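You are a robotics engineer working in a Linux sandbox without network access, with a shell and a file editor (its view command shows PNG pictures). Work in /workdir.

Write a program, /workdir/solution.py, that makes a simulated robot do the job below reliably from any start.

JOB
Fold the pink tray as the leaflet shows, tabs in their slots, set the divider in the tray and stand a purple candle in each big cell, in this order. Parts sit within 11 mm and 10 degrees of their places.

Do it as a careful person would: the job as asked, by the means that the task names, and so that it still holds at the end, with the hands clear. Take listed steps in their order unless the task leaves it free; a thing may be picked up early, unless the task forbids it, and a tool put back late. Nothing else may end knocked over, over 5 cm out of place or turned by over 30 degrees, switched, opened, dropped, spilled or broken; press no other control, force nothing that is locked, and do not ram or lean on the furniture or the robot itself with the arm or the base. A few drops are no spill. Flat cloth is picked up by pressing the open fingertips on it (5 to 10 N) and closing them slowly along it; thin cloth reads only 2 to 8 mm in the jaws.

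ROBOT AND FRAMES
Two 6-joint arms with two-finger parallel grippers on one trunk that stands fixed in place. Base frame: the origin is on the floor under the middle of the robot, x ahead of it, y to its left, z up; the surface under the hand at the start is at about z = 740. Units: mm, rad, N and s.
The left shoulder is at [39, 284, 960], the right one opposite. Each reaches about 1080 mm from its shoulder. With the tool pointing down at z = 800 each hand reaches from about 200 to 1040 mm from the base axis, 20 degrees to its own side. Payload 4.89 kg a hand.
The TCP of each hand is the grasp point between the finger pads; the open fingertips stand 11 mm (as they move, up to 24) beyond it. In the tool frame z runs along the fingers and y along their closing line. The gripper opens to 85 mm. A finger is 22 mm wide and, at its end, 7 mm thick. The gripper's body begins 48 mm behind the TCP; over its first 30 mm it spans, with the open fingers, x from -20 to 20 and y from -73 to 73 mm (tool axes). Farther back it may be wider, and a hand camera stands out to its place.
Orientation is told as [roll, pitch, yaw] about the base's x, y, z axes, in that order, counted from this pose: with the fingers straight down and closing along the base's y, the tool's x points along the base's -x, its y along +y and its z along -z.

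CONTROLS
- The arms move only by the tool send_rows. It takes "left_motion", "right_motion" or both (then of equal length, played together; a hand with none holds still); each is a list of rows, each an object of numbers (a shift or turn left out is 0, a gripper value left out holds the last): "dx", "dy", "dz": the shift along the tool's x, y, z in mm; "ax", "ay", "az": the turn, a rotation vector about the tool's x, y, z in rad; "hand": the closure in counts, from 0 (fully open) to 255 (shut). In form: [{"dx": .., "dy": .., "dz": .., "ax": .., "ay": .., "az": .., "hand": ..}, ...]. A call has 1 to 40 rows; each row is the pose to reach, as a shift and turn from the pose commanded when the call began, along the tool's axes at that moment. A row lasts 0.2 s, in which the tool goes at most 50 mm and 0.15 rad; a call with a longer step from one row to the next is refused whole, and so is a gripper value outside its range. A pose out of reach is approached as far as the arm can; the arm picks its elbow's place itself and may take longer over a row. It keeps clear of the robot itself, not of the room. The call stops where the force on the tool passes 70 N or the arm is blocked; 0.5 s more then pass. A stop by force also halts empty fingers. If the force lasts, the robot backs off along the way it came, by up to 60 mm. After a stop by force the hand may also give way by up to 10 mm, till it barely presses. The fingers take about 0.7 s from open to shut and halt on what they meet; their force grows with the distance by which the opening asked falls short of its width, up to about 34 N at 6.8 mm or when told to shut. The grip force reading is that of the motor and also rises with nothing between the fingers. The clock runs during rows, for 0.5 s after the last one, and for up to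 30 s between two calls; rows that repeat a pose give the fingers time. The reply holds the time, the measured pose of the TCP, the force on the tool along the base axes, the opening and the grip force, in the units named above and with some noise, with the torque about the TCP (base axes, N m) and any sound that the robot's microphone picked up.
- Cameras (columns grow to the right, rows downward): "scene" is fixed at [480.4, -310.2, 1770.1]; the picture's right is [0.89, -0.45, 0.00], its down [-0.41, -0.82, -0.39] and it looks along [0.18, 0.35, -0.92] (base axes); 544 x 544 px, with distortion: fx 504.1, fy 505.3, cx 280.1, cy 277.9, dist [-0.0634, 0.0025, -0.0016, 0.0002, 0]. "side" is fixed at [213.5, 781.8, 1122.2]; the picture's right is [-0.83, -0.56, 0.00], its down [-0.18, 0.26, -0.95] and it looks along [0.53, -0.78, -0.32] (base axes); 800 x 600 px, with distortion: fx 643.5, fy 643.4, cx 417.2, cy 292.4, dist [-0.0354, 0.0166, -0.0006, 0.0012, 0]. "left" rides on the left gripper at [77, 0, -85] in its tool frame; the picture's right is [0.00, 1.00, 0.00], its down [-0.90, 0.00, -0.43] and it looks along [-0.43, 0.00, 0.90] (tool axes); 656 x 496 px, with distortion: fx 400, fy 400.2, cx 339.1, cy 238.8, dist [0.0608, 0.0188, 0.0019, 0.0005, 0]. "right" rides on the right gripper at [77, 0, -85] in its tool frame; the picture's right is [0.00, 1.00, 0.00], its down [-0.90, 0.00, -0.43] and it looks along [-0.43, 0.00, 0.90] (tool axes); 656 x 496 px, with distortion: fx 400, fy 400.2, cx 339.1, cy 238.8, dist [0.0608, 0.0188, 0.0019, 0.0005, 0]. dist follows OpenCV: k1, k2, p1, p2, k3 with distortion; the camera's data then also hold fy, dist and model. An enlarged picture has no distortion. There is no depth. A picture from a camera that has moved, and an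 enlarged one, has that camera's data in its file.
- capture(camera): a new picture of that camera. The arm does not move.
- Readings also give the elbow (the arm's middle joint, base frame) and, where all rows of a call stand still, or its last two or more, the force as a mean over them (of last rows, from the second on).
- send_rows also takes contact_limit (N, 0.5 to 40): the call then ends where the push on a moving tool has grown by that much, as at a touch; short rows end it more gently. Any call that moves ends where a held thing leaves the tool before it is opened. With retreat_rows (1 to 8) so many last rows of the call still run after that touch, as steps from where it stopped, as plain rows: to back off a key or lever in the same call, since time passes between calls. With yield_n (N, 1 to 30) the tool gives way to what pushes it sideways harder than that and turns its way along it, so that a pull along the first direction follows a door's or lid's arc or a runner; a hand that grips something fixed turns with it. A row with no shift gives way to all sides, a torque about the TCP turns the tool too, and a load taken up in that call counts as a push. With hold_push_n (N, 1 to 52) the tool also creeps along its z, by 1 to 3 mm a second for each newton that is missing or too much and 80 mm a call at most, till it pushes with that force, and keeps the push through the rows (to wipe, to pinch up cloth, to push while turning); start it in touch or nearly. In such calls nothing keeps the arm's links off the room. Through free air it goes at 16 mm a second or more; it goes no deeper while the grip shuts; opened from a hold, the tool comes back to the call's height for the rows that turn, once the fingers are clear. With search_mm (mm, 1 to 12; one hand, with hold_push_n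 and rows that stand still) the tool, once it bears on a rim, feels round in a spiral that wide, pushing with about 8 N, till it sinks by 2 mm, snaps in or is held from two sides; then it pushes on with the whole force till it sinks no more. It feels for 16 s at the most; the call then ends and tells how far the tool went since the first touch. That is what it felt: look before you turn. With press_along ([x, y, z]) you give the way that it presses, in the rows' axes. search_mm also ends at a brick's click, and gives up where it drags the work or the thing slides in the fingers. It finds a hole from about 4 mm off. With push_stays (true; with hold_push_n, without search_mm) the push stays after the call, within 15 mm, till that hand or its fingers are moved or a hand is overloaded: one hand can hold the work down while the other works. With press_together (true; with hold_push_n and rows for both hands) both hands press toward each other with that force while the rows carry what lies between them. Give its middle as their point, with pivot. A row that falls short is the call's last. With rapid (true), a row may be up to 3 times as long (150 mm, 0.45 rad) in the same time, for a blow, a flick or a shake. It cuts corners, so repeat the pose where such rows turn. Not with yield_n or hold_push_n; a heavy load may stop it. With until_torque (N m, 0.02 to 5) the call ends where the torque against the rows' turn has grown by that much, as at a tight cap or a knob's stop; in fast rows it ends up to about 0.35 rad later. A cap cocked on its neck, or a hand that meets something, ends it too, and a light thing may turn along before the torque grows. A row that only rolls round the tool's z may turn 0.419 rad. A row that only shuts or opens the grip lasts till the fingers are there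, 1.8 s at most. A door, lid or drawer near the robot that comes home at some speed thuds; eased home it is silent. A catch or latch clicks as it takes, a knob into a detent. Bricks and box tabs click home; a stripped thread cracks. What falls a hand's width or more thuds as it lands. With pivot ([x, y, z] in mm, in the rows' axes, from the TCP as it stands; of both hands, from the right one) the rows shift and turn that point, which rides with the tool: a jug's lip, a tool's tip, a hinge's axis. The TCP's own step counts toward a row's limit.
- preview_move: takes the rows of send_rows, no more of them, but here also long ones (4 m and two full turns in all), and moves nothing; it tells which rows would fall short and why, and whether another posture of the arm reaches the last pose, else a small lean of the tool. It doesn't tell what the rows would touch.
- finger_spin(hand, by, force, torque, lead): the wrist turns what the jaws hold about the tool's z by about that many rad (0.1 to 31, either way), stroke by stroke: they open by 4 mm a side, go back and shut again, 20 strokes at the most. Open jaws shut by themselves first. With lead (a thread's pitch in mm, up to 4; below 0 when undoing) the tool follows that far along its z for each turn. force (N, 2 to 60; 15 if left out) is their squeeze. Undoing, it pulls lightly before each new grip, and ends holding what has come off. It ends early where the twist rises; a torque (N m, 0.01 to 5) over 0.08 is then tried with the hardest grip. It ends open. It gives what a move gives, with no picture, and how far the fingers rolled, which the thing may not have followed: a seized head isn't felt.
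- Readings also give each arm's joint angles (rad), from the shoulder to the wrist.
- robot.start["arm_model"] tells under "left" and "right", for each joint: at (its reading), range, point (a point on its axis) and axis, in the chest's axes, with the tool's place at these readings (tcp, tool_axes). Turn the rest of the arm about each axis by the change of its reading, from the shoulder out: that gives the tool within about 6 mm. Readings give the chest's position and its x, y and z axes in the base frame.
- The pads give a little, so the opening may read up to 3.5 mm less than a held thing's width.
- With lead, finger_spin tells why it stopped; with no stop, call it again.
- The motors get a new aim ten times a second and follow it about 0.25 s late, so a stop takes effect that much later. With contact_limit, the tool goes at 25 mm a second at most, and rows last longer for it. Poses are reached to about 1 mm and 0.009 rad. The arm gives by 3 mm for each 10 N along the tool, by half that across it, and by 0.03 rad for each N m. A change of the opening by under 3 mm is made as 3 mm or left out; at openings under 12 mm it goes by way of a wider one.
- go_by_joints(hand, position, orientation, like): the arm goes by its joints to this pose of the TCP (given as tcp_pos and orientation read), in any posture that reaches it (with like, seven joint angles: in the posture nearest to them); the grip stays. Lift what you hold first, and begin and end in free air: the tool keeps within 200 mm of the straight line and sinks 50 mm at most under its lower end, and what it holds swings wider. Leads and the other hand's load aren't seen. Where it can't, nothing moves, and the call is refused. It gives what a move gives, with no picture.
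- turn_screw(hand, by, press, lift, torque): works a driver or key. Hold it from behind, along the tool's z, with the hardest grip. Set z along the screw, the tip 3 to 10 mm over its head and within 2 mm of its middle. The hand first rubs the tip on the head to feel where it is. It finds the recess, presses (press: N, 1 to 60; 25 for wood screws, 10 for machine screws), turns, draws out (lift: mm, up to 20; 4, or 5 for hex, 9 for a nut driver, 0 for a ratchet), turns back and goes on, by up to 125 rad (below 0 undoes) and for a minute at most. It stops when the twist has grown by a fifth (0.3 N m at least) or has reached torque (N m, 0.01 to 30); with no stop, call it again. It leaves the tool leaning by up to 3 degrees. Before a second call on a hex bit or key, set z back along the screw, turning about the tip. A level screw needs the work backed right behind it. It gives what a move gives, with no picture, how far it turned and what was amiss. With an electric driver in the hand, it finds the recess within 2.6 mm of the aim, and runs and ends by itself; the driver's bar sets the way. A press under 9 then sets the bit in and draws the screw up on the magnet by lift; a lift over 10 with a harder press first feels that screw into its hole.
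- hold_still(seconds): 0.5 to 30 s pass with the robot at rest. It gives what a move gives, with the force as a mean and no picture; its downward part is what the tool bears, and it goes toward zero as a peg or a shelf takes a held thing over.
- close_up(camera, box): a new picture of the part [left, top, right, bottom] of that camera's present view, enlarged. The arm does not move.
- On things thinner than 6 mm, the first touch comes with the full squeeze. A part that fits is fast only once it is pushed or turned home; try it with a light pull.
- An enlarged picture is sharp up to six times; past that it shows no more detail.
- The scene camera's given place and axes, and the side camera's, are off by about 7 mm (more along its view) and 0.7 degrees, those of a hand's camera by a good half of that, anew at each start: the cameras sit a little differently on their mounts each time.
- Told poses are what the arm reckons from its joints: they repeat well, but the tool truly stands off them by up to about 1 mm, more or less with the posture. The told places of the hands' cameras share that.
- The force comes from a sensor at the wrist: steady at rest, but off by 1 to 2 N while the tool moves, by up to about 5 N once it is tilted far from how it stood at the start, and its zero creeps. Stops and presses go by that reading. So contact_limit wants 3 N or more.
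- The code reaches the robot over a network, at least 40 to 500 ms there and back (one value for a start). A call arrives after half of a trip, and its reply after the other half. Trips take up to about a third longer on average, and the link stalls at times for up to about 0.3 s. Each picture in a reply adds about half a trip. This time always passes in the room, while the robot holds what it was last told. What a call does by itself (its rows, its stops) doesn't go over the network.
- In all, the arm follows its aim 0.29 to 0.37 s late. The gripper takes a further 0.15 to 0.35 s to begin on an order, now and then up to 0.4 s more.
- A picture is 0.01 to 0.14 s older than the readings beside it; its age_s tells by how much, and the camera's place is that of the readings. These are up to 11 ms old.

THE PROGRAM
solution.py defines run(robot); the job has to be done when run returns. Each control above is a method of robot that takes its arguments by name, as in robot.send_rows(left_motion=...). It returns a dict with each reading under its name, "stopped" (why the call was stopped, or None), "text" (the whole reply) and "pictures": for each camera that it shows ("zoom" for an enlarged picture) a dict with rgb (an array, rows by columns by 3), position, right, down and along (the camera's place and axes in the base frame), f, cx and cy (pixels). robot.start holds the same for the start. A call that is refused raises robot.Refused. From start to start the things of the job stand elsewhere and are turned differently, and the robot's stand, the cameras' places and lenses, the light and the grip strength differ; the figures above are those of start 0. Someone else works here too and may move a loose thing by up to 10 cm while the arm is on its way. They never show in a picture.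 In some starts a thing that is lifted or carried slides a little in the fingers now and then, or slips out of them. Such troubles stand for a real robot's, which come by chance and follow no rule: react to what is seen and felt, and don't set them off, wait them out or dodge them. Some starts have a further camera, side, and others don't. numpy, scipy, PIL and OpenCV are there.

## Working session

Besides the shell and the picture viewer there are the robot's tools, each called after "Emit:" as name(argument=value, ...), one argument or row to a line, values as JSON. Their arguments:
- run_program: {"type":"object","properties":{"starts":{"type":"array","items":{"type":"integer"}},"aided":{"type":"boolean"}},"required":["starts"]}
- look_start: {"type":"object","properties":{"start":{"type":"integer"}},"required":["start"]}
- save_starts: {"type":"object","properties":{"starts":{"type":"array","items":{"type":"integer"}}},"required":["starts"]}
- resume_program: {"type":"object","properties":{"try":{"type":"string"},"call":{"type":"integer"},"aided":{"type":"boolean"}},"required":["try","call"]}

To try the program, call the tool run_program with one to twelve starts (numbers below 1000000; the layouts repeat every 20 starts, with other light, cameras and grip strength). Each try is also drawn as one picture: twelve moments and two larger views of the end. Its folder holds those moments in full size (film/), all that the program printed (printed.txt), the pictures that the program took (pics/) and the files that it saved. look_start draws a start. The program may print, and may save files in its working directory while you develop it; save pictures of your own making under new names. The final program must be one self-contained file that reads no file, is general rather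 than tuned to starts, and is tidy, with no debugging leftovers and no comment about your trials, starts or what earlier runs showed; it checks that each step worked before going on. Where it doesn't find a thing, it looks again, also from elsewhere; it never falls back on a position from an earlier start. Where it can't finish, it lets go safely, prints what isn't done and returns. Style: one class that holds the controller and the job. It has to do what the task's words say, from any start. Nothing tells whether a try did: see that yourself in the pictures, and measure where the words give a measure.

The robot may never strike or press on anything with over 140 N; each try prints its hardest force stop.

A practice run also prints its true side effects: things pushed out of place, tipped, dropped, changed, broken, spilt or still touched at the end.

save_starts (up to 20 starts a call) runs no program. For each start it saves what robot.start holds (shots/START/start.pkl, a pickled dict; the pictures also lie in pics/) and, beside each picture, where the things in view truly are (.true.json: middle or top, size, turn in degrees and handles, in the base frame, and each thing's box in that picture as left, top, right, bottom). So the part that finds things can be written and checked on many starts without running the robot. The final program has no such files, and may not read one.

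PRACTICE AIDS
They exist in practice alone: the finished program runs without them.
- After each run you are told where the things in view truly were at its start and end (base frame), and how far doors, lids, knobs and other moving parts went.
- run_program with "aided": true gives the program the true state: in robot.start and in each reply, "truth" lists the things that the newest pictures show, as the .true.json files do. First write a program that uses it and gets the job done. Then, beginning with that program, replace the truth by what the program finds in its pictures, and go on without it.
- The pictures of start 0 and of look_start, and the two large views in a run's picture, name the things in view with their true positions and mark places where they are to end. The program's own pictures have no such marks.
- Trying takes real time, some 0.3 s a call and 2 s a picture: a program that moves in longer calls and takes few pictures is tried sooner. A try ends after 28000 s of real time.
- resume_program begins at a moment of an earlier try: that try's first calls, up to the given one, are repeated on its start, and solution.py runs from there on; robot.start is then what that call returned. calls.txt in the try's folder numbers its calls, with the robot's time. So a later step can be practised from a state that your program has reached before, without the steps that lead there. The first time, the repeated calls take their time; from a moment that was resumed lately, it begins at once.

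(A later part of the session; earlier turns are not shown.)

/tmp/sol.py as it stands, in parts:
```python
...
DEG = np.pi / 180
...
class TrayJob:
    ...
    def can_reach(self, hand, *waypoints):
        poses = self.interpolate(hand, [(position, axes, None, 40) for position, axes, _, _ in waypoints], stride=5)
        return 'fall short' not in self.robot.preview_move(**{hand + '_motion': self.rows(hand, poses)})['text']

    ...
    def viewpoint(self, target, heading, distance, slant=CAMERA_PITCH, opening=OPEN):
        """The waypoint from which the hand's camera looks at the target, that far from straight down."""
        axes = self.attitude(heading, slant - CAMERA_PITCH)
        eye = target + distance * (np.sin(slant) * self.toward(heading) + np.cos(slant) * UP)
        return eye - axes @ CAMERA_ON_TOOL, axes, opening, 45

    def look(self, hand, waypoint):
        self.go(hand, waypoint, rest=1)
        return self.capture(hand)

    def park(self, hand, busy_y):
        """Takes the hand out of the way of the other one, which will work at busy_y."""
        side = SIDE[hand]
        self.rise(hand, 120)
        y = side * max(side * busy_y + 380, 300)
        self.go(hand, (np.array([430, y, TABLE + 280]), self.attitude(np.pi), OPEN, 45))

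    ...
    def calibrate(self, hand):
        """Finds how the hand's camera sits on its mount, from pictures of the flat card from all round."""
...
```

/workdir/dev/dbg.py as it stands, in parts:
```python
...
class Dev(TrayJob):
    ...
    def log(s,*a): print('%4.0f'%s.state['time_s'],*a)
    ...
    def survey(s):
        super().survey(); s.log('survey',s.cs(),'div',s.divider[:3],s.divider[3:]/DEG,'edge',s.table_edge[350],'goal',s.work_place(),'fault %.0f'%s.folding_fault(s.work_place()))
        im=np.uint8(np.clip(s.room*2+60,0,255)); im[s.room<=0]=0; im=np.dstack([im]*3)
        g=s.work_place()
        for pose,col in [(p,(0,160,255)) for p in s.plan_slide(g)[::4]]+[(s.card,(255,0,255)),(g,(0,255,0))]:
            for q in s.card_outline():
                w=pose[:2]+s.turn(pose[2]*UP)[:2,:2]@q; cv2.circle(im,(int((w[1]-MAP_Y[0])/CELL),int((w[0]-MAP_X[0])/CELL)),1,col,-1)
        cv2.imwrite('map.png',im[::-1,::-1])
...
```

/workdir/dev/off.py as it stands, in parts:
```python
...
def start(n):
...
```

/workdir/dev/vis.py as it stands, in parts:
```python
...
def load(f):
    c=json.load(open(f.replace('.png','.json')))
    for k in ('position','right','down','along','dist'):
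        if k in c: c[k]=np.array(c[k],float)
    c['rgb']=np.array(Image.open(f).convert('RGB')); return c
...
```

```bash
cd /workdir; cat src/30_prepare.py src/40_fold.py src/90_run.py; cat dev/mk.sh dev/dbg.py dev/off.py dev/rv.py
```

```text
    # ------------------------------------------------------------------ getting ready

    def survey(self):
        """Looks the table over: finds the card and the divider, and maps the free room."""
        views = []
        for near, apart in ((470, 0), (630, 0), (550, 160)):
            self.go_both({hand: [(np.array([near, 50 + side * (210 + apart), TABLE + 370]), self.attitude(np.pi), OPEN, 45)] * 2
                          for hand, side in SIDE.items()})
            views += [self.capture(hand) for hand in SIDE]
            if len(views) > 2 and self.find_card([view for view in views if view['camera'] == 'left']) > 0.4:
                break
        else:
            if self.find_card([view for view in views if view['camera'] == 'right']) < 0.4:
                raise RuntimeError('the card was not found')
        self.divider = self.find_divider([view for view in views if view['camera'] == 'right'])[0]

        free = np.uint8(np.any([self.from_above(view, view['wood'], 0) > 0.5 for view in views], axis=0))
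        free = cv2.medianBlur(free, 5)
        self.table_edge = MAP_X[ndimage.percentile_filter(np.where(free.any(axis=0), free.argmax(axis=0), len(MAP_X) - 1), 20, 200)]
        free[MAP_X[:, None] < self.table_edge + 12] = 1
        free |= cv2.dilate(self.footprint(self.card_faces(self.card)), np.ones((11, 11)))
        free &= 1 - self.footprint(self.divider_faces(self.divider)[8:])
        self.room = CELL * (ndimage.distance_transform_edt(free) - ndimage.distance_transform_edt(1 - free))

    @staticmethod
    def footprint(faces):
        image = np.zeros((len(MAP_X), len(MAP_Y)), np.uint8)
        for face in faces:
            cv2.fillPoly(image, [np.int32((face[:, 1::-1] - [MAP_Y[0], MAP_X[0]]) / CELL)], 1)
        return image

    def room_at(self, points):
        """How far the points are from the nearest thing on the table."""
        i = np.clip((points[..., 0] - MAP_X[0]) / CELL, 0, len(MAP_X) - 1).astype(int)
        j = np.clip((points[..., 1] - MAP_Y[0]) / CELL, 0, len(MAP_Y) - 1).astype(int)
        return self.room[i, j]

    def inside_edge(self, points):
        return points[..., 0] - np.interp(points[..., 1], MAP_Y, self.table_edge)

    def room_around(self, poses, outline):
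        """The least room round an outline, for each of the poses [x, y, yaw]."""
        c, s = np.cos(poses[..., 2:]), np.sin(poses[..., 2:])
        u, v = np.transpose(outline)
        return self.room_at(np.stack([poses[..., :1] + c * u - s * v, poses[..., 1:2] + s * u + c * v], axis=-1)).min(axis=-1)

    @staticmethod
    def card_outline():
        corners = np.array([(0, 103), (111, 100), (135, 85), (135, 56), (183, 51), (183, 0)], float)
        quarter = np.concatenate([np.linspace(a, b, 4, endpoint=False) for a, b in zip(corners, corners[1:])] + [corners[-1:]])
        return np.concatenate([quarter * signs for signs in itertools.product((1, -1), repeat=2)])

    def folding_fault(self, poses):
        """By how much the poses lack room for folding; 0 or less where they have it."""
        room = self.room_around(poses, np.r_[self.card_outline(), ELBOW_ROOM])
        return np.maximum(8 - room, 105 - self.inside_edge(poses))

    def work_place(self):
        """The pose for folding: lengthwise ahead, with room round it, as near the middle as may be."""
        poses = np.stack(np.meshgrid(np.arange(530, 700, 5.0), np.arange(0, 420, 5.0), 0.0), axis=-1).reshape(-1, 3)
        cost = 20 * np.maximum(self.folding_fault(poses) + 10, 0) + np.abs(poses[:, 1] - 60) + 0.6 * np.abs(poses[:, 0] - 590)
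        return poses[np.argmin(cost)]

    def plan_slide(self, goal):
        """Poses along which the card slides to the goal without touching anything."""
        yaw = self.wrap(self.card[2], np.pi)
        starts = [np.r_[self.card[:2], angle] for angle in (yaw, yaw - np.copysign(np.pi, yaw)) if abs(angle) < 125 * DEG]
        best, t = (np.inf, None), np.linspace(0, 1, 9)[1:, None]
        for start in starts:
            grid = np.meshgrid(np.arange(520, 740, 15.0), np.arange(0, 520, 20.0), np.linspace(0, start[2], 5))
            via = np.r_[[(start + goal) / 2], np.stack(grid, axis=-1).reshape(-1, 3)][:, None]
            paths = np.concatenate([start + t * (via - start), via + t * (goal - via)], axis=1)
            length = sum(np.linalg.norm(leg * [1, 1, 110], axis=-1)[:, 0] for leg in (via - start, goal - via))
            lack = np.maximum(np.maximum(12 - self.room_around(paths, self.card_outline()), 70 - self.inside_edge(paths)), 0)
            cost = length + 3 * lack.sum(axis=1)
            if cost.min() < best[0]:
                best = (cost.min(), np.r_[[start], paths[np.argmin(cost)]])
        return best[1]

    def slide_card(self, path):
        """Presses on the card with both open fingertips and slides it along the first part of the path."""
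        travelled = np.r_[0, np.cumsum(np.linalg.norm(np.diff(path, axis=0) * [1, 1, 110], axis=1))]
        u, heading = (110, np.pi) if not self.card[3:].any() else (0, np.pi / 2)
        self.card[:3] = path[0]
        self.go('left', self.tip_at(u, 0, 110, heading, 70), self.tip_at(u, 0, 70, heading, 70))
        if self.move({'left': [self.tip_at(u, 0, 8, heading, 70, pace=10)]}, contact_limit=8):
            return self.rise('left', 110)
        waypoints = [self.tip_at(u, 0, -3, heading, 70, pace=3)] * 2
        for distance in np.linspace(0, min(travelled[-1], 170), 9)[1:]:
            self.card[:3] = [np.interp(distance, travelled, column) for column in path.T]
            waypoints.append(self.tip_at(u, 0, -3, heading, 70, pace=9))
        self.move({'left': waypoints + waypoints[-1:]})
        self.rise('left', 110)

    def lay_out_card(self):
        """Slides the card to the work place, looking anew before each stroke."""
        goal = self.work_place()
        self.park('right', min(goal[1], self.card[1]) - 100)
        for _ in range(10):
            view = self.look('left', self.viewpoint(self.on_card(0, 0) + [40, 0, 0], np.pi, 430))
            if self.track_card([view]) < 0.4:
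                raise RuntimeError('the card was lost from sight')
            if not self.card[3:].any():
                self.card[2] = self.wrap(self.card[2], np.pi)
            if np.linalg.norm(self.card[:2] - goal[:2]) < 10 and abs(self.card[2]) < 3 * DEG:
                return
            self.slide_card(self.plan_slide(goal))

    def watch_post(self, side):
        """Where the hand on that side looks at the tray from, between the folds."""
        return self.viewpoint(self.on_card(0, -side * 25), self.card[2] + side * np.pi / 2, 380, 45 * DEG)

    def calibrate(self, hand):
        """Finds how the hand's camera sits on its mount, from pictures of the flat card from all round."""
        side = SIDE[hand]
        self.park(HAND[-side], self.card[1] - side * 80)
        for _ in range(3):
            centre = self.on_card(0, 0)
            behind = self.bearing(hand, centre) + np.pi
            posts = [self.viewpoint(centre - 25 * self.toward(behind + turn), behind + turn, distance)
                     for turn, distance in ((-side * 85 * DEG, 300), (0, 250), (side * 85 * DEG, 300))]
            views = [self.look(hand, post) for post in posts + [self.watch_post(side)] if self.can_reach(hand, post)]
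            spread = np.r_[20, 20, 0.1, np.zeros(10), [4] * 3, [0.5 * DEG] * 3]
            values, share = self.fit(views, lambda values: self.card_faces(values[:13]), 'not wood',
                                     np.r_[self.card, np.zeros(6)], spread, (20, 10, 5, 3, 3), calibrate=True)
            if share > 0.75:
                self.card = values[:13]
                return
            self.mount[hand] = np.zeros(6)
            self.track_card(views[-1:])
        raise RuntimeError(f'the {hand} camera could not be calibrated')

    # ------------------------------------------------------------------ folding

    def inspect(self, joint_groups=()):
        """Brings both hands to their posts and reads the card's state from both sides."""
        for hand in SIDE:
            self.rise(hand, 120)
        self.go_both({hand: [self.watch_post(side)] * 2 for hand, side in SIDE.items()})
        views = [self.capture(hand) for hand in SIDE]
        for _ in range(2):
            for joints, choices in joint_groups:
                self.read_folds(views, joints, choices)
            share = self.track_card(views)
        return share

    def hold(self, side, u=0.0, v=0.0, heading=None):
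        """Pins the tray's floor down with one hand; the other then sees exactly where it lies."""
        hand, lean = HAND[side], 25 * DEG
        heading = side * np.pi / 2 if heading is None else heading

        def spot(z, pace):
            return self.tip_at(u, v, z + FINGER_HALF_WIDTH * np.sin(lean), heading, lean=lean, pace=pace)

        self.go(hand, spot(110, 40), spot(65, 40))
        if self.move({hand: [spot(9, 10)]}, contact_limit=8):
            raise RuntimeError('something lies where the floor should be')
        free = self.force(hand)[2]
        self.go(hand, spot(-10, 4), rest=2)
        before = self.card.copy()
        share = self.track_card([self.capture(HAND[-side])])
        if self.force(hand)[2] - free < 12 or share < 0.4 or np.linalg.norm(self.card[:2] - before[:2]) > 15:
            raise RuntimeError('the tray is not held')

    def carry_edge(self, hand, place, edge, outward, first, last):
        """Presses a fingertip against a panel's cut edge and carries it up by friction, from angle to angle.

        edge(angle) is the edge's (distance from the tray's middle, height); place(distance, height,
        pace) the waypoint with the finger's face there.
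        """
        angles = first + np.array([1, 2, 3, 4, 5.5, 7, 9, 12, 16, 20, 25, 30, 36, 42, 48, 54, 60, 66, 72]) * DEG
        angles = np.r_[angles[angles < last - DEG], last]
        overlap = 1 + min(6.0, first / DEG / 4)

        def against(angle, bite, pace=6):
            distance, height = edge(angle)
            bite = np.interp(angle, [25 * DEG, 55 * DEG], [bite, min(bite, 2.0)])
            return place(distance - bite, max(height - overlap, -1), pace)

        self.go(hand, place(edge(first)[0] + 20, 100, 40))
        for push in (12, 15, 18):
            self.go(hand, place(edge(first)[0] + 7, edge(first)[1] + 10, 30), against(first, -6, 3), rest=1)
            free, bite = self.force(hand) @ outward, 3.5
            if first > 25 * DEG:
                return self.go(hand, *[against(angle, bite) for angle in angles])
            for _ in range(4):
                self.go(hand, against(first, bite, 2), rest=2)
                missing = push - (self.force(hand) @ outward - free)
                if abs(missing) < 2:
                    break
                bite += np.clip(missing / 2.6, -2, 2)
            self.go(hand, *[against(angle, bite) for angle in angles[:10]], rest=1)
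            if self.force(hand) @ outward - free > 2.5:
                return self.go(hand, *[against(angle, bite) for angle in angles[10:]])
        raise RuntimeError('the edge slipped off the finger')

    def raise_wall(self, side):
        """Lifts a long wall and bends it well past upright, so that it springs back to about upright."""
        hand, heading = HAND[side], side * np.pi / 2
        self.hold(-side, v=-side * 8)

        def place(v, z, pace, lean=0.0):
            return self.tip_at(0, side * (v + FINGER_HALF_WIDTH * np.cos(lean)), z - FINGER_HALF_WIDTH * np.sin(lean),
                               heading, lean=lean, pace=pace)

        def push(degrees):
            c, s = np.cos(degrees * DEG), np.sin(degrees * DEG)
            return place(WALL_HINGE + 32 * c + s, 1 + 32 * s - c, 6, np.interp(degrees, [90, 130], [0, 15 * DEG]))

        start = max(self.card[WALL_AT[side]], 0)
        if start < 55 * DEG:
            self.carry_edge(hand, place, lambda a: (WALL_HINGE + WALL_HEIGHT * np.cos(a), WALL_HEIGHT * np.sin(a)),
                            self.toward(self.card[2] + heading), start, 60 * DEG)
        else:
            self.go(hand, place(100, 100, 40), place(95, 33, 20))
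        self.go(hand, place(70, 36, 6), *map(push, np.linspace(90, 143, 10)), rest=1)
        self.robot.hold_still(seconds=15)
        self.go(hand, *map(push, np.linspace(143, 90, 6)), place(80, 36, 10), place(90, 100, 30))

    def fold_ears(self, side):
        """Sweeps the wall's ears inward and pinches each against the wall, so that it stays square to it."""
        hand = HAND[side]
        self.hold(-side, v=-side * 8)
        for end in (1, -1):
            if self.card[EAR_AT[side, end]] > 60 * DEG:
                continue

            def place(u, v, z=15, opening=40, pace=6):
                return self.tip_at(end * u, side * (v + opening / 2), z, np.pi, opening, pace=pace)

            def sweep(degrees, z=15, pace=6):
                c, s = np.cos(degrees * DEG), np.sin(degrees * DEG)
                radius = np.interp(degrees, [0, 90, 91, 180], [24, 35, 27, 30])
                return place(EAR_HINGE + radius * c + s + FINGER_HALF_WIDTH, 58 - radius * s + c + 8 * (degrees <= 90), z, pace=pace)

            pinch = [place(66, 57 - opening, opening=opening) for opening in (40, 32, 24, 17)]
            self.go(hand, place(115, 82, 100, pace=40), place(115, 82, pace=25), *map(sweep, range(0, 136, 15)), *pinch, rest=3)
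            self.go(hand, *pinch[::-1], rest=2)
            self.go(hand, *[sweep(degrees, pace=20) for degrees in (135, 120, 105, 90, 70)], sweep(70, 100, 40))

    def close_end(self, end):
        """Rolls an end wall over the ears and presses and pinches it till its tabs click into their slots."""
        hand, other, heading = HAND[end], HAND[-end], end * np.pi / 2
        self.hold(-end, u=-end * 35, heading=heading + 135 * DEG)

        def place(u, z, pace, opening=0.0):
            return self.tip_at(end * (u + FINGER_THICKNESS + opening / 2), 0, z, heading, opening, pace=pace)

        def press(v, z, pace):
            lean = 40 * DEG
            return self.tip_at(end * 82, -end * (v - FINGER_HALF_WIDTH * np.cos(lean)), z + FINGER_HALF_WIDTH * np.sin(lean),
                               -heading, lean=lean, pace=pace)

        def edge(angle):
            return (END_HINGE + END_HEIGHT + END_TOP * np.cos(angle / 2) + END_INNER * np.cos(angle),
                    END_TOP * np.sin(angle / 2) + END_INNER * np.sin(angle))

        if self.card[END_AT[end]] < 10 * DEG and self.card[ROLL_AT[end]] < 10 * DEG:
            self.carry_edge(hand, place, edge, end * self.toward(self.card[2]), 0, 78 * DEG)
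            self.go(hand, place(160, 52, 40), place(190, 45, 40), place(190, 10, 40))
        else:
            self.go(hand, place(190, 120, 40), place(190, 10, 30))
        self.go(hand, *[place(u, z, 5, opening) for u, z, opening in ROLL_OVER], rest=1)
        self.go(hand, *[place(u, z, 5, opening) for u, z, opening in TURN_DOWN for _ in range(4)])

        self.rise(other, 110)
        self.go(other, press(110, 110, 40), press(40, 65, 25), press(40, 55, 5))
        self.clicks = 0
        for z in (42, 37, 32):
            stopped = (self.move({other: [press(40, z, 3)] * 3})
                       or self.move({hand: [place(74.5, 17, 5, 4)] * 6}))
            if stopped or self.clicks >= 2:
                break
            self.move({hand: [place(70, 17, 5, 12)] * 3})
        self.move({other: [press(40, 62, 6), press(120, 120, 30)]})
        self.move({hand: [place(46, 17, 40, 60)] * 4})
        if self.clicks < 2:
            raise RuntimeError('the tabs did not click')

    def fold_tray(self):
        """Goes through the leaflet's steps. Each is checked in new pictures and repeated if need be."""
        walls, ears = [(a,) for a in (83, 70, 60, 50, 40, 30, 20, 10, 0)], [(a,) for a in (87, 45, 20, 0)]
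        ends = [(90, 90)] + list(itertools.product((0, 20, 40, 60, 75), (0, 15, 30, 50, 70)))
        steps = [(self.raise_wall, side, [([WALL_AT[side]], walls)], 72) for side in (1, -1)]
        steps += [(self.fold_ears, side, [([EAR_AT[side, end]], ears) for end in (1, -1)], 60) for side in (-1, 1)]
        steps += [(self.close_end, end, [([END_AT[end], ROLL_AT[end]], ends)], 80) for end in (1, -1)]
        self.inspect()
        for action, which, joint_groups, enough in steps:
            for _ in range(5):
                if self.folding_fault(self.card[:3]) > 15 or abs(self.card[2]) > 20 * DEG:
                    self.lay_out_card()
                    self.inspect()
                done = self.attempt(action, which)
                self.inspect(joint_groups)
                if done and all(self.card[joints[0]] > enough * DEG for joints, _ in joint_groups):
                    break
            else:
                raise RuntimeError(f'the step "{action.__name__.replace("_", " ")}" failed five times')

    def attempt(self, action, *arguments):
        try:
            action(*arguments)
            return True
        except (RuntimeError, self.robot.Refused) as trouble:
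            print(f'{action.__name__.replace("_", " ")}: {trouble}')
            return False

    # ------------------------------------------------------------------ the job

    def work(self):
        self.survey()
        self.lay_out_card()
        for hand in SIDE:
            self.calibrate(hand)
        self.fold_tray()


def run(robot):
    TrayJob(robot).work()
#!/bin/bash
cat /workdir/src/[0-9]*.py "$@" > /workdir/solution.py
python -m py_compile /workdir/solution.py


# ---- development only
import time, pickle, os
np.set_printoptions(precision=1,suppress=True,linewidth=170)
class Dev(TrayJob):
    truth=[]; n=0; VERBOSE=False
    def log(s,*a): print('%4.0f'%s.state['time_s'],*a)
    def capture(s,camera):
        r=s.robot.capture(camera=camera); s.truth=r.get('truth',[])
        v=s.prepare(camera,r['pictures'][camera]); v['rgb']=r['pictures'][camera]['rgb']; s.n+=1; v['n']=s.n
        os.makedirs('dump',exist_ok=True)
        pickle.dump(dict(camera=camera,picture={k:x for k,x in r['pictures'][camera].items() if k!='rgb'},state={k:x for k,x in s.state.items() if k not in('pictures','truth')},truth=s.truth,card=s.card.copy(),mount={k:m.copy() for k,m in s.mount.items()}),open('dump/%03d.pkl'%s.n,'wb'))
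        return v
    def tr(s):
        o=[]
        for t in s.truth:
            if 'now' in t and abs(t['now'])>.5: o.append('%s=%.0f'%(''.join(w[0] for w in t['name'].split()[2:]),t['now']))
            elif t['name']=='pink tray': o.append('@%.0f,%.0f,%.0f/%.0f'%(*t['centre'],t['yaw']))
        return ' '.join(sorted(o))
    def cs(s): return '%s %.1f %s'%(s.card[:2],s.card[2]/DEG,' '.join('%.0f'%a for a in s.card[3:]/DEG) if s.card[3:].any() else '')
    def move(s,paths,**o):
        r=super().move(paths,**o)
        if r: s.log('STOP',list(paths),r[:110])
        if s.VERBOSE:
            for h in paths:
                p,R=s.pose(h); T=s.turn(s.card[2]*UP)
                s.log('  ',h[0],(p+R[:,2]*s.tip_length(s.opening(h))-s.on_card(0,0))@T,'err',(p-s.aim[h][0])@T,'F',s.force(h)@T,'w%.1f'%s.opening(h),'clk',s.clicks)
        return r
    def track_card(s,views):
        r=super().track_card(views); s.log('card',''.join(v['camera'][0] for v in views),s.cs(),'sh%.2f'%r,s.tr()); return r
    def survey(s):
        super().survey(); s.log('survey',s.cs(),'div',s.divider[:3],s.divider[3:]/DEG,'edge',s.table_edge[350],'goal',s.work_place(),'fault %.0f'%s.folding_fault(s.work_place()))
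        im=np.uint8(np.clip(s.room*2+60,0,255)); im[s.room<=0]=0; im=np.dstack([im]*3)
        g=s.work_place()
        for pose,col in [(p,(0,160,255)) for p in s.plan_slide(g)[::4]]+[(s.card,(255,0,255)),(g,(0,255,0))]:
            for q in s.card_outline():
                w=pose[:2]+s.turn(pose[2]*UP)[:2,:2]@q; cv2.circle(im,(int((w[1]-MAP_Y[0])/CELL),int((w[0]-MAP_X[0])/CELL)),1,col,-1)
        cv2.imwrite('map.png',im[::-1,::-1])
    def fit(s,*a,**k):
        r=super().fit(*a,**k)
        if k.get('calibrate'): s.log('calib',len(a[0]),r[0][:2],'%.2f'%(r[0][2]/DEG),r[0][13:16],r[0][16:]/DEG,'sh%.2f'%r[1],s.tr())
        return r
    def attempt(s,action,*a):
        s.log('>>',action.__name__,*a); return super().attempt(action,*a)
def run(robot):
    j=Dev(robot)
    j.VERBOSE=True
    j.work()
def restore(j,run,n):
    import glob
    d=pickle.load(open(glob.glob('/workdir/runs/%03d_*'%run)[0]+'/dump/%03d.pkl'%n,'rb')) if isinstance(run,int) else pickle.load(open('/workdir/runs/'+run+'/dump/%03d.pkl'%n,'rb'))
    j.card=d['card']; j.mount=d['mount']
    j.room=np.full((len(MAP_X),len(MAP_Y)),100.); j.table_edge=np.full(len(MAP_Y),400.)
import sys,json,glob,time,pickle,types
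sys.path.insert(0,'/workdir/dev')
import numpy as np,cv2
from vis import load
from PIL import Image
np.set_printoptions(precision=1,suppress=True,linewidth=170)
src=''.join(open(f).read() for f in sorted(glob.glob('/workdir/src/[0-9]*.py')))
open('/tmp/sol.py','w').write(src); sys.path.insert(0,'/tmp')
from sol import *
import sol
if not hasattr(TrayJob,'pose'):
    TrayJob.pose=lambda s,h:(np.array(s.state[h+'_tcp_pos'],float),Rotation.from_euler('xyz',s.state[h+'_orientation']).as_matrix()@TOOL_DOWN)
    TrayJob.opening=lambda s,h:s.state[h+'_grip_width']
def start(n):
    st=pickle.load(open(f'/workdir/shots/{n}/start.pkl','rb'))
    j=TrayJob(types.SimpleNamespace(start=st))
    V={}
    for c in ('left','right','scene'):
        V[c]=j.prepare(c,st['pictures'][c]); V[c]['rgb']=st['pictures'][c]['rgb']
    T=[]
    for c in ('scene','left','right'):
        for t in json.load(open(f'/workdir/shots/{n}/pics/000_{c}.true.json'))['things']:
            if not any(t['name']==o['name'] and t['centre']==o['centre'] for o in T): T.append(t)
    return j,V,T
def draw(j,v,faces,col=(0,255,0),im=None,k=1):
    if im is None: im=cv2.resize(v['rgb'],None,fx=k,fy=k,interpolation=cv2.INTER_CUBIC)
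    for f in faces: cv2.polylines(im,[np.int32(16*((j.project(v,f)+.5)*k-.5))],True,col,1,cv2.LINE_AA,4)
    return im
def sheet(ims,cols,W=1560):
    w=W//cols; h=int(w*ims[0].shape[0]/ims[0].shape[1]); S=Image.new('RGB',(w*cols,h*((len(ims)+cols-1)//cols)))
    for i,im in enumerate(ims): S.paste(Image.fromarray(np.uint8(im)).resize((w,h),Image.LANCZOS),(i%cols*w,i//cols*h))
    S.save('/tmp/sheet.png')
import sys; sys.path.insert(0,'/workdir/dev')
from off import *
def views(run):
    """all dumped views of a run: list of (job-with-state, view, dump)"""
    d=glob.glob('/workdir/runs/%s*'%run)[0]; out=[]
    pics=[f for f in sorted(glob.glob(d+'/pics/*.png')) if not f.split('/')[-1].startswith('000')]
    J=[(f,json.load(open(f.replace('.png','.json')))) for f in pics]
    st=pickle.load(open('/workdir/shots/0/start.pkl','rb'))
    for f in sorted(glob.glob(d+'/dump/*.pkl')):
        D=pickle.load(open(f,'rb'))
        m=[p for p,c in J if np.allclose(c['position'],D['picture']['position'],atol=1e-6) and np.allclose(c['along'],D['picture']['along'],atol=1e-9)]
        D['png']=m[0]; J=[x for x in J if x[0]!=m[0]]
        out.append(D)
    return out
def job(D):
    st=pickle.load(open('/workdir/shots/0/start.pkl','rb')); j=TrayJob(types.SimpleNamespace(start=st))
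    j.card=D['card'].copy(); j.mount={k:m.copy() for k,m in D['mount'].items()}; return j
def view(j,D):
    j.state=dict(j.state,**D['state']); p=dict(D['picture'],rgb=np.array(Image.open(D['png']).convert('RGB')))
    v=j.prepare(D['camera'],p); v['rgb']=p['rgb']; return v
```

```bash
cd /workdir; ls runs | tail -8; ls runs/028_start17 runs/028_start17/dump runs/028_start17/pics; tail -12 runs/028_start17/calls.txt; tail -30 runs/028_start17/printed.txt; nproc; python - <<'E'
import json
for t in json.load(open('shots/17/pics/000_scene.true.json'))['things']: print(t)
E
```

```text
022_start17
023_start14
023_start19
024_start17
025_start17
026_start17
027_start17
028_start17
runs/028_start17:
calls.txt
dump
film
film.png
pics
printed.txt
solution.py

runs/028_start17/dump:
001.pkl
002.pkl
003.pkl
004.pkl
005.pkl
006.pkl

runs/028_start17/pics:
146_right.json
146_right.png
150_left.json
150_left.png
162_scene.json
162_scene.png
164_scene.json
164_scene.png
167_scene.json
167_scene.png
169_scene.json
169_scene.png
171_scene.json
171_scene.png
174_scene.json
174_scene.png
176_scene.json
176_scene.png
192_left.json
192_left.png
193_right.json
193_right.png
198_right.json
198_right.png
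212_scene.json
212_scene.png
214_scene.json
214_scene.png
216_scene.json
216_scene.png
218_scene.json
218_scene.png
220_scene.json
220_scene.png
222_scene.json
222_scene.png
224_scene.json
224_scene.png
237_left.json
237_left.png
238_right.json
238_right.png
191 396.1 s send_rows
192 398.2 s send_rows
193 400.1 s send_rows
194 403.6 s send_rows
195 405.2 s send_rows
196 407.3 s send_rows
197 409.9 s send_rows
198 411.4 s send_rows
199 413.1 s send_rows
200 414.9 s send_rows
201 414.9 s capture
202 415.1 s capture
 367    r [-195.5    0.2    8.8] err [ 1.5  0.3 -1.2] F [ 0.2 -0.4  0.2] w0.0 clk 2
 377    r [-79.1   0.2  40. ] err [2.7 0.2 1.9] F [ 0.5 -1.5  6.1] w50.5 clk 2
 379    r [-73.6   0.2  37.7] err [2.3 0.3 1.6] F [ 0.5 -0.4  6.3] w39.7 clk 2
       @612,70,741/1 bw=87 lbe=88 lfe=88 liw=77 low=80 lwt=47 rbe=90 rfe=90 riw=84 row=89 rwt=95 [ 0.3 -0.1 28.1]
 381    r [-71.6   0.   30.7] err [ 1.4  0.1 -1.2] F [-0.4 -0.2  0.4] w29.6 clk 2
       @612,70,741/1 bw=87 lbe=89 lfe=89 liw=66 low=85 lwt=67 rbe=90 rfe=90 riw=84 row=89 rwt=95 [ 0.  -0.2 28.1]
 383    r [-73.   -0.3  25.8] err [ 2.  -0.2 -1.2] F [ 1.1 -0.3  1.5] w26.7 clk 2
       @612,70,741/1 bw=87 lbe=89 lfe=89 liw=67 low=87 lwt=76 rbe=90 rfe=90 riw=84 row=89 rwt=95 [-0.2 -0.1 28.2]
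 385    r [-75.9  -0.2  22.9] err [ 1.6 -0.1 -1.1] F [ 1.3 -0.5  0.6] w20.9 clk 2
       @612,70,741/1 bw=87 lbe=89 lfe=89 liw=80 low=88 lwt=75 rbe=90 rfe=90 riw=84 row=89 rwt=95 [ 0.   0.  28.4]
 387    r [-77.7  -0.1  20.2] err [ 2.  -0.  -0.8] F [ 1.1 -0.3  1.3] w15.9 clk 2
       @612,70,741/1 bw=87 lbe=89 lfe=89 liw=85 low=89 lwt=81 rbe=90 rfe=90 riw=84 row=89 rwt=95 [-0.2  0.  28.3]
 388    r [-78.    0.1  18.9] err [ 3.5  0.2 -0.1] F [ 5.7 -0.7  2.4] w12.8 clk 2
       @612,70,741/1 bw=87 lbe=89 lfe=89 liw=89 low=89 lwt=81 rbe=90 rfe=90 riw=84 row=89 rwt=95 [-0.3 -0.3 28.6]
 390    r [-78.6   0.   19.2] err [4.8 0.  1.2] F [7.4 0.2 3. ] w9.3 clk 2
       @612,70,741/1 bw=88 lbe=90 lfe=90 liw=101 low=89 lwt=74 rbe=90 rfe=90 riw=84 row=89 rwt=95 [-0.7 -0.4 28.6]
 392    l [ 34.    0.1 109.8] err [-0.4 -0.2 -0.2] F [-0.9 -1.2  0.2] w0.0 clk 2
 396    l [-82.7  30.4  62. ] err [-0.6 -1.2 -0.1] F [-0.3 -2.2  1.7] w0.0 clk 2
 398    l [-81.9  30.5  56.5] err [ 0.1 -0.9  7.2] F [-3.1 -3.  20.3] w0.0 clk 0
 400    r [-81.6   0.   17.2] err [1.9 0.1 0.2] F [ 1.6 -0.5  4.7] w6.4 clk 0
 404    r [-81.4   0.2  15.5] err [ 1.6  0.3 -1.5] F [ 0.2 -0.1  0. ] w11.6 clk 2
 405    l [-80.8  31.1  54.9] err [ 1.1 -0.2 10.5] F [-2.1 -5.4 30.5] w0.0 clk 2
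 407    r [-81.7   0.2  16. ] err [ 1.8  0.2 -1. ] F [2.7 0.  0.1] w6.4 clk 2
 410    l [-82.8 110.6 127.3] err [-0.8 -0.9  0.2] F [ 0.2 -1.6  1.8] w0.0 clk 2
 411    r [-82.  -0.  15.] err [ 1.  0. -2.] F [ 0.2 -0.2  0.1] w60.0 clk 2
 413    r [-81.1   0.5 124.2] err [ 1.9  0.5 -0.9] F [ 0.1 -0.5 -0.5] w60.0 clk 2
 415    l [  0.1 138.2 203.9] err [ 0.1 -0.8  0.1] F [-0.7 -0.5  0.2] w85.3 clk 2
 415    r [   1.3 -138.8  202.2] err [ 1.3  0.2 -1.5] F [-1.2  0.1 -0.3] w84.7 clk 2
 415 card lr [611.8  71.4] 1.7 90 91 83 85 81 85 92 87 90 90 sh0.92 @610,71,741/1 bw=89 fw=89 lbe=90 lfe=90 liw=86 low=89 lwt=93 rbe=90 rfe=90 riw=84 rwt=95
 415 card lr [612.   71.4] 1.6 90 91 83 85 81 85 92 87 90 90 sh0.94 @610,71,741/1 bw=89 fw=89 lbe=90 lfe=90 liw=86 low=89 lwt=93 rbe=90 rfe=90 riw=84 rwt=95
2
{'name': 'pink tray', 'centre': [698.0, 60.0, 741.0], 'size': [171.0, 112.0, 2.0], 'yaw': -23.0, 'tilt': 0, 'foot_top_z': [740.0, 742.0], 'box': [164, 175, 268, 276]}
{'name': 'card divider', 'centre': [614.0, -168.0, 762.0], 'size': [156.0, 106.0, 18.0], 'yaw': 96.0, 'tilt': 0, 'foot_top_z': [753.0, 771.0], 'box': [268, 273, 359, 337]}
{'name': 'blossom candle', 'centre': [653.0, -342.0, 759.0], 'size': [40.0, 40.0, 40.0], 'yaw': -6.0, 'tilt': 88, 'foot_top_z': [731.0, 788.0], 'box': [396, 304, 422, 330]}
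{'name': 'blossom candle', 'centre': [756.0, -136.0, 773.0], 'size': [40.0, 40.0, 40.0], 'yaw': 170.0, 'tilt': 0, 'foot_top_z': [753.0, 793.0], 'box': [313, 215, 335, 239]}
{'name': 'blossom candle', 'centre': [801.0, -261.0, 773.0], 'size': [40.0, 40.0, 40.0], 'yaw': 42.0, 'tilt': 0, 'foot_top_z': [753.0, 793.0], 'box': [383, 215, 407, 240]}
{'name': 'pink tray left wall top', 'centre': [574.0, 114.0, 741.0], 'moves': 'turns', 'axis': [0.4, 0.92, 0.0], 'pivot': [576.0, 113.0, 741.0], 'now': -0.0, 'shut_open': [90.0, 0.0], 'box': [145, 255, 186, 294]}
{'name': 'pink tray left back ear', 'centre': [630.0, 174.0, 741.0], 'handles': [[611.0, 178.0, 741.0]], 'moves': 'turns', 'axis': [0.4, 0.92, 0.0], 'pivot': [653.0, 166.0, 741.0], 'now': 0.0, 'shut_open': [90.0, 0.0], 'box': [135, 220, 164, 252]}
{'name': 'pink tray left inner wall', 'centre': [551.0, 124.0, 741.0], 'handles': [[537.0, 130.0, 741.0]], 'moves': 'turns', 'axis': [0.4, 0.92, 0.0], 'pivot': [572.0, 115.0, 741.0], 'now': -0.0, 'shut_open': [90.0, 0.0], 'box': [129, 256, 184, 311]}
{'name': 'pink tray left outer wall', 'centre': [598.0, 103.0, 741.0], 'moves': 'turns', 'axis': [0.4, 0.92, 0.0], 'pivot': [619.0, 94.0, 741.0], 'now': 0.0, 'shut_open': [90.0, 0.0], 'box': [146, 237, 205, 294]}
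{'name': 'pink tray left front ear', 'centre': [568.0, 31.0, 741.0], 'handles': [[552.0, 43.0, 741.0]], 'moves': 'turns', 'axis': [0.4, 0.92, 0.0], 'pivot': [590.0, 20.0, 741.0], 'now': -0.0, 'shut_open': [90.0, 0.0], 'box': [188, 276, 223, 305]}
{'name': 'pink tray back wall', 'centre': [730.0, 133.0, 741.0], 'moves': 'turns', 'axis': [0.92, -0.4, 0.0], 'pivot': [720.0, 111.0, 741.0], 'now': -0.0, 'shut_open': [90.0, 0.0], 'box': [148, 160, 226, 235]}
{'name': 'pink tray front wall', 'centre': [666.0, -13.0, 741.0], 'moves': 'turns', 'axis': [-0.92, 0.4, 0.0], 'pivot': [676.0, 8.0, 741.0], 'now': -0.0, 'shut_open': [90.0, 0.0], 'box': [205, 214, 284, 293]}
{'name': 'candle board', 'centre': [715.0, -213.0, 746.0], 'size': [200.0, 220.0, 13.0], 'yaw': -94.0, 'tilt': 0, 'foot_top_z': [740.0, 753.0], 'box': [281, 192, 424, 340]}
{'name': 'pink tray right back ear', 'centre': [828.0, 89.0, 741.0], 'handles': [[844.0, 77.0, 741.0]], 'moves': 'turns', 'axis': [-0.4, -0.92, 0.0], 'pivot': [806.0, 100.0, 741.0], 'now': -0.0, 'shut_open': [90.0, 0.0], 'box': [210, 148, 242, 175]}
{'name': 'pink tray right outer wall', 'centre': [798.0, 16.0, 741.0], 'moves': 'turns', 'axis': [-0.4, -0.92, 0.0], 'pivot': [777.0, 26.0, 741.0], 'now': 0.0, 'shut_open': [90.0, 0.0], 'box': [227, 158, 285, 213]}
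{'name': 'pink tray right front ear', 'centre': [766.0, -54.0, 741.0], 'handles': [[786.0, -59.0, 741.0]], 'moves': 'turns', 'axis': [-0.4, -0.92, 0.0], 'pivot': [743.0, -47.0, 741.0], 'now': -0.0, 'shut_open': [90.0, 0.0], 'box': [268, 197, 297, 229]}
```

View /workdir/start0/pics/000_right.png

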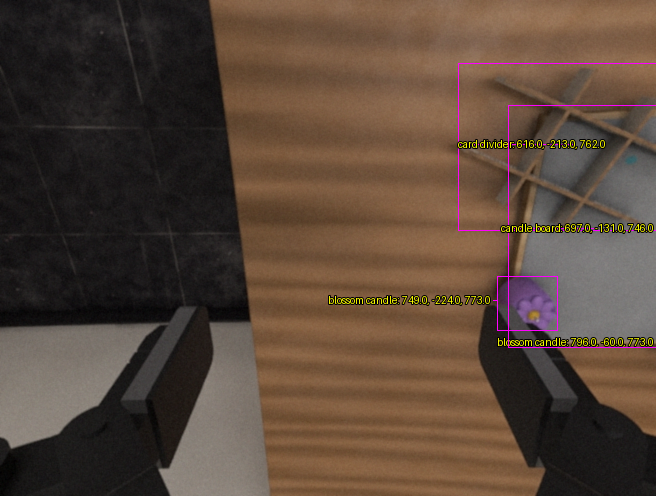

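```bash
cd /workdir; python - <<'E'
import json,glob
names=set()
for n in range(20):
    T={}
    for c in ('scene','left','right'):
        for t in json.load(open(f'shots/{n}/pics/000_{c}.true.json'))['things']:
            names.add(t['name'])
            if 'now' not in t: T[(t['name'],tuple(t['centre']))]=t
    print(n,' | '.join('%s %d,%d,%d%s'%(t['name'].split()[-1][:3],*t['centre'],(' t%d'%t['tilt'] if t['tilt'] else '')+(' y%d'%t['yaw'] if 'candle'!=t['name'].split()[-1] else '')) for t in sorted(T.values(),key=lambda t:t['name'])))
print([n for n in names if 'pink' not in n])
E
cat > /tmp/x.py <<'E'
def run(robot):
    j=Dev(robot); T={}
    j.survey()
    for t in j.truth+robot.start['truth']:
        if t['name'] in('blossom candle','card divider'): T[tuple(np.round(np.array(t['centre'])/15))]=t
    j.calibrate('right')
    j.park('left',j.card[1]-80)
    for t in T.values():
        c=np.array(t['centre'],float)
        for h in (130,230):
            p=j.viewpoint(c,h*DEG,220 if 'candle' in t['name'] else 250)
            if j.can_reach('right',p): j.look('right',p)
            else: j.log('no reach',c,h)
E
dev/mk.sh dev/dbg.py /tmp/x.py
```

```text
0 can 796,-60,773 | can 826,-200,766 t29 | can 749,-224,773 | boa 697,-131,746 y-89 | div 616,-213,762 y67 | tra 688,191,741 y-152
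1 can 788,-94,766 t28 | can 580,-162,773 | can 740,-282,773 | boa 670,-210,746 y-90 | div 606,-302,762 y-133 | tra 673,92,741 y-105
2 can 788,-54,773 | can 809,-136,773 | can 635,-116,773 | boa 743,-160,746 y-70 | div 727,-240,762 y-59 | tra 704,226,741 y158
3 can 712,-1,773 | can 810,-68,759 t88 | can 712,-187,773 | boa 660,-91,746 y-89 | div 576,-128,762 y112 | tra 636,227,741 y104
4 can 708,13,773 | can 808,4,759 t88 | can 738,-148,759 t88 | div 579,-103,762 y-40 | tra 633,324,741 y41
5 can 721,77,773 | can 614,68,773 | can 783,-146,759 t88 | boa 680,-6,746 y-90 | div 614,-68,762 y-29 | tra 634,387,741 y90
6 can 798,44,759 t88 | can 753,-52,773 | can 764,-153,773 | boa 675,-77,746 y-76 | div 595,-80,762 y1 | tra 644,271,741 y46 | lea 951,207,873 y-87
7 can 774,-41,773 | can 769,-152,773 | can 755,-224,766 t29 | boa 672,-99,746 y-95 | div 616,-60,762 y161 | tra 624,220,741 y-70 | lea 984,312,873 y-90
8 can 755,-66,773 | can 732,-161,773 | can 729,-258,773 | boa 641,-149,746 y-98 | div 565,-172,762 y44 | tra 638,191,741 y-70
9 can 563,45,773 | can 772,73,766 t28 | can 726,-13,773 | div 585,-87,762 y40 | tra 651,325,741 y-110
10 can 742,-184,773 | can 653,-263,773 | can 784,-308,773 | div 563,-158,762 y10 | tra 609,97,741 y-121
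11 can 762,28,773 | can 751,-57,773 | can 789,-142,773 | boa 697,-49,746 y-86 | div 601,10,762 y83 | tra 697,249,741 y-143
12 can 733,-132,773 | can 714,-222,773 | can 782,-338,760 t88 | div 557,-217,762 y-133 | tra 679,169,741 y104
13 can 751,-76,773 | can 690,-183,773 | can 807,-199,759 t88 | boa 684,-103,746 y-103 | div 577,-66,762 t11 y43 | tra 698,264,741 y-85
14 can 777,89,773 | can 733,-7,773 | can 827,-121,766 t29 | boa 714,-18,746 y-82 | div 608,-24,762 y-76 | tra 702,345,741 y-54
15 can 779,-118,773 | can 737,-179,773 | can 602,-257,773 | boa 667,-174,746 y-94 | div 587,-128,762 y144 | tra 653,224,741 y59
16 can 717,-40,773 | can 770,-149,773 | can 629,-159,773 | boa 664,-88,746 y-88 | div 556,-32,762 y87 | tra 688,309,741 y103
17 can 653,-342,759 t88 | can 756,-136,773 | can 801,-261,773 | boa 715,-213,746 y-94 | div 614,-168,762 y96 | tra 698,60,741 y-23
18 can 780,43,766 t28 | can 728,-94,773 | can 713,-153,773 | div 563,-42,762 y-146 | tra 614,328,741 y-41
19 can 783,14,759 t88 | can 736,-128,773 | can 775,-198,773 | boa 666,-129,746 y-89 | div 562,-24,759 t7 y104 | tra 626,205,741 y107
['card divider', 'candle board', 'tray leaflet', 'blossom candle']
```

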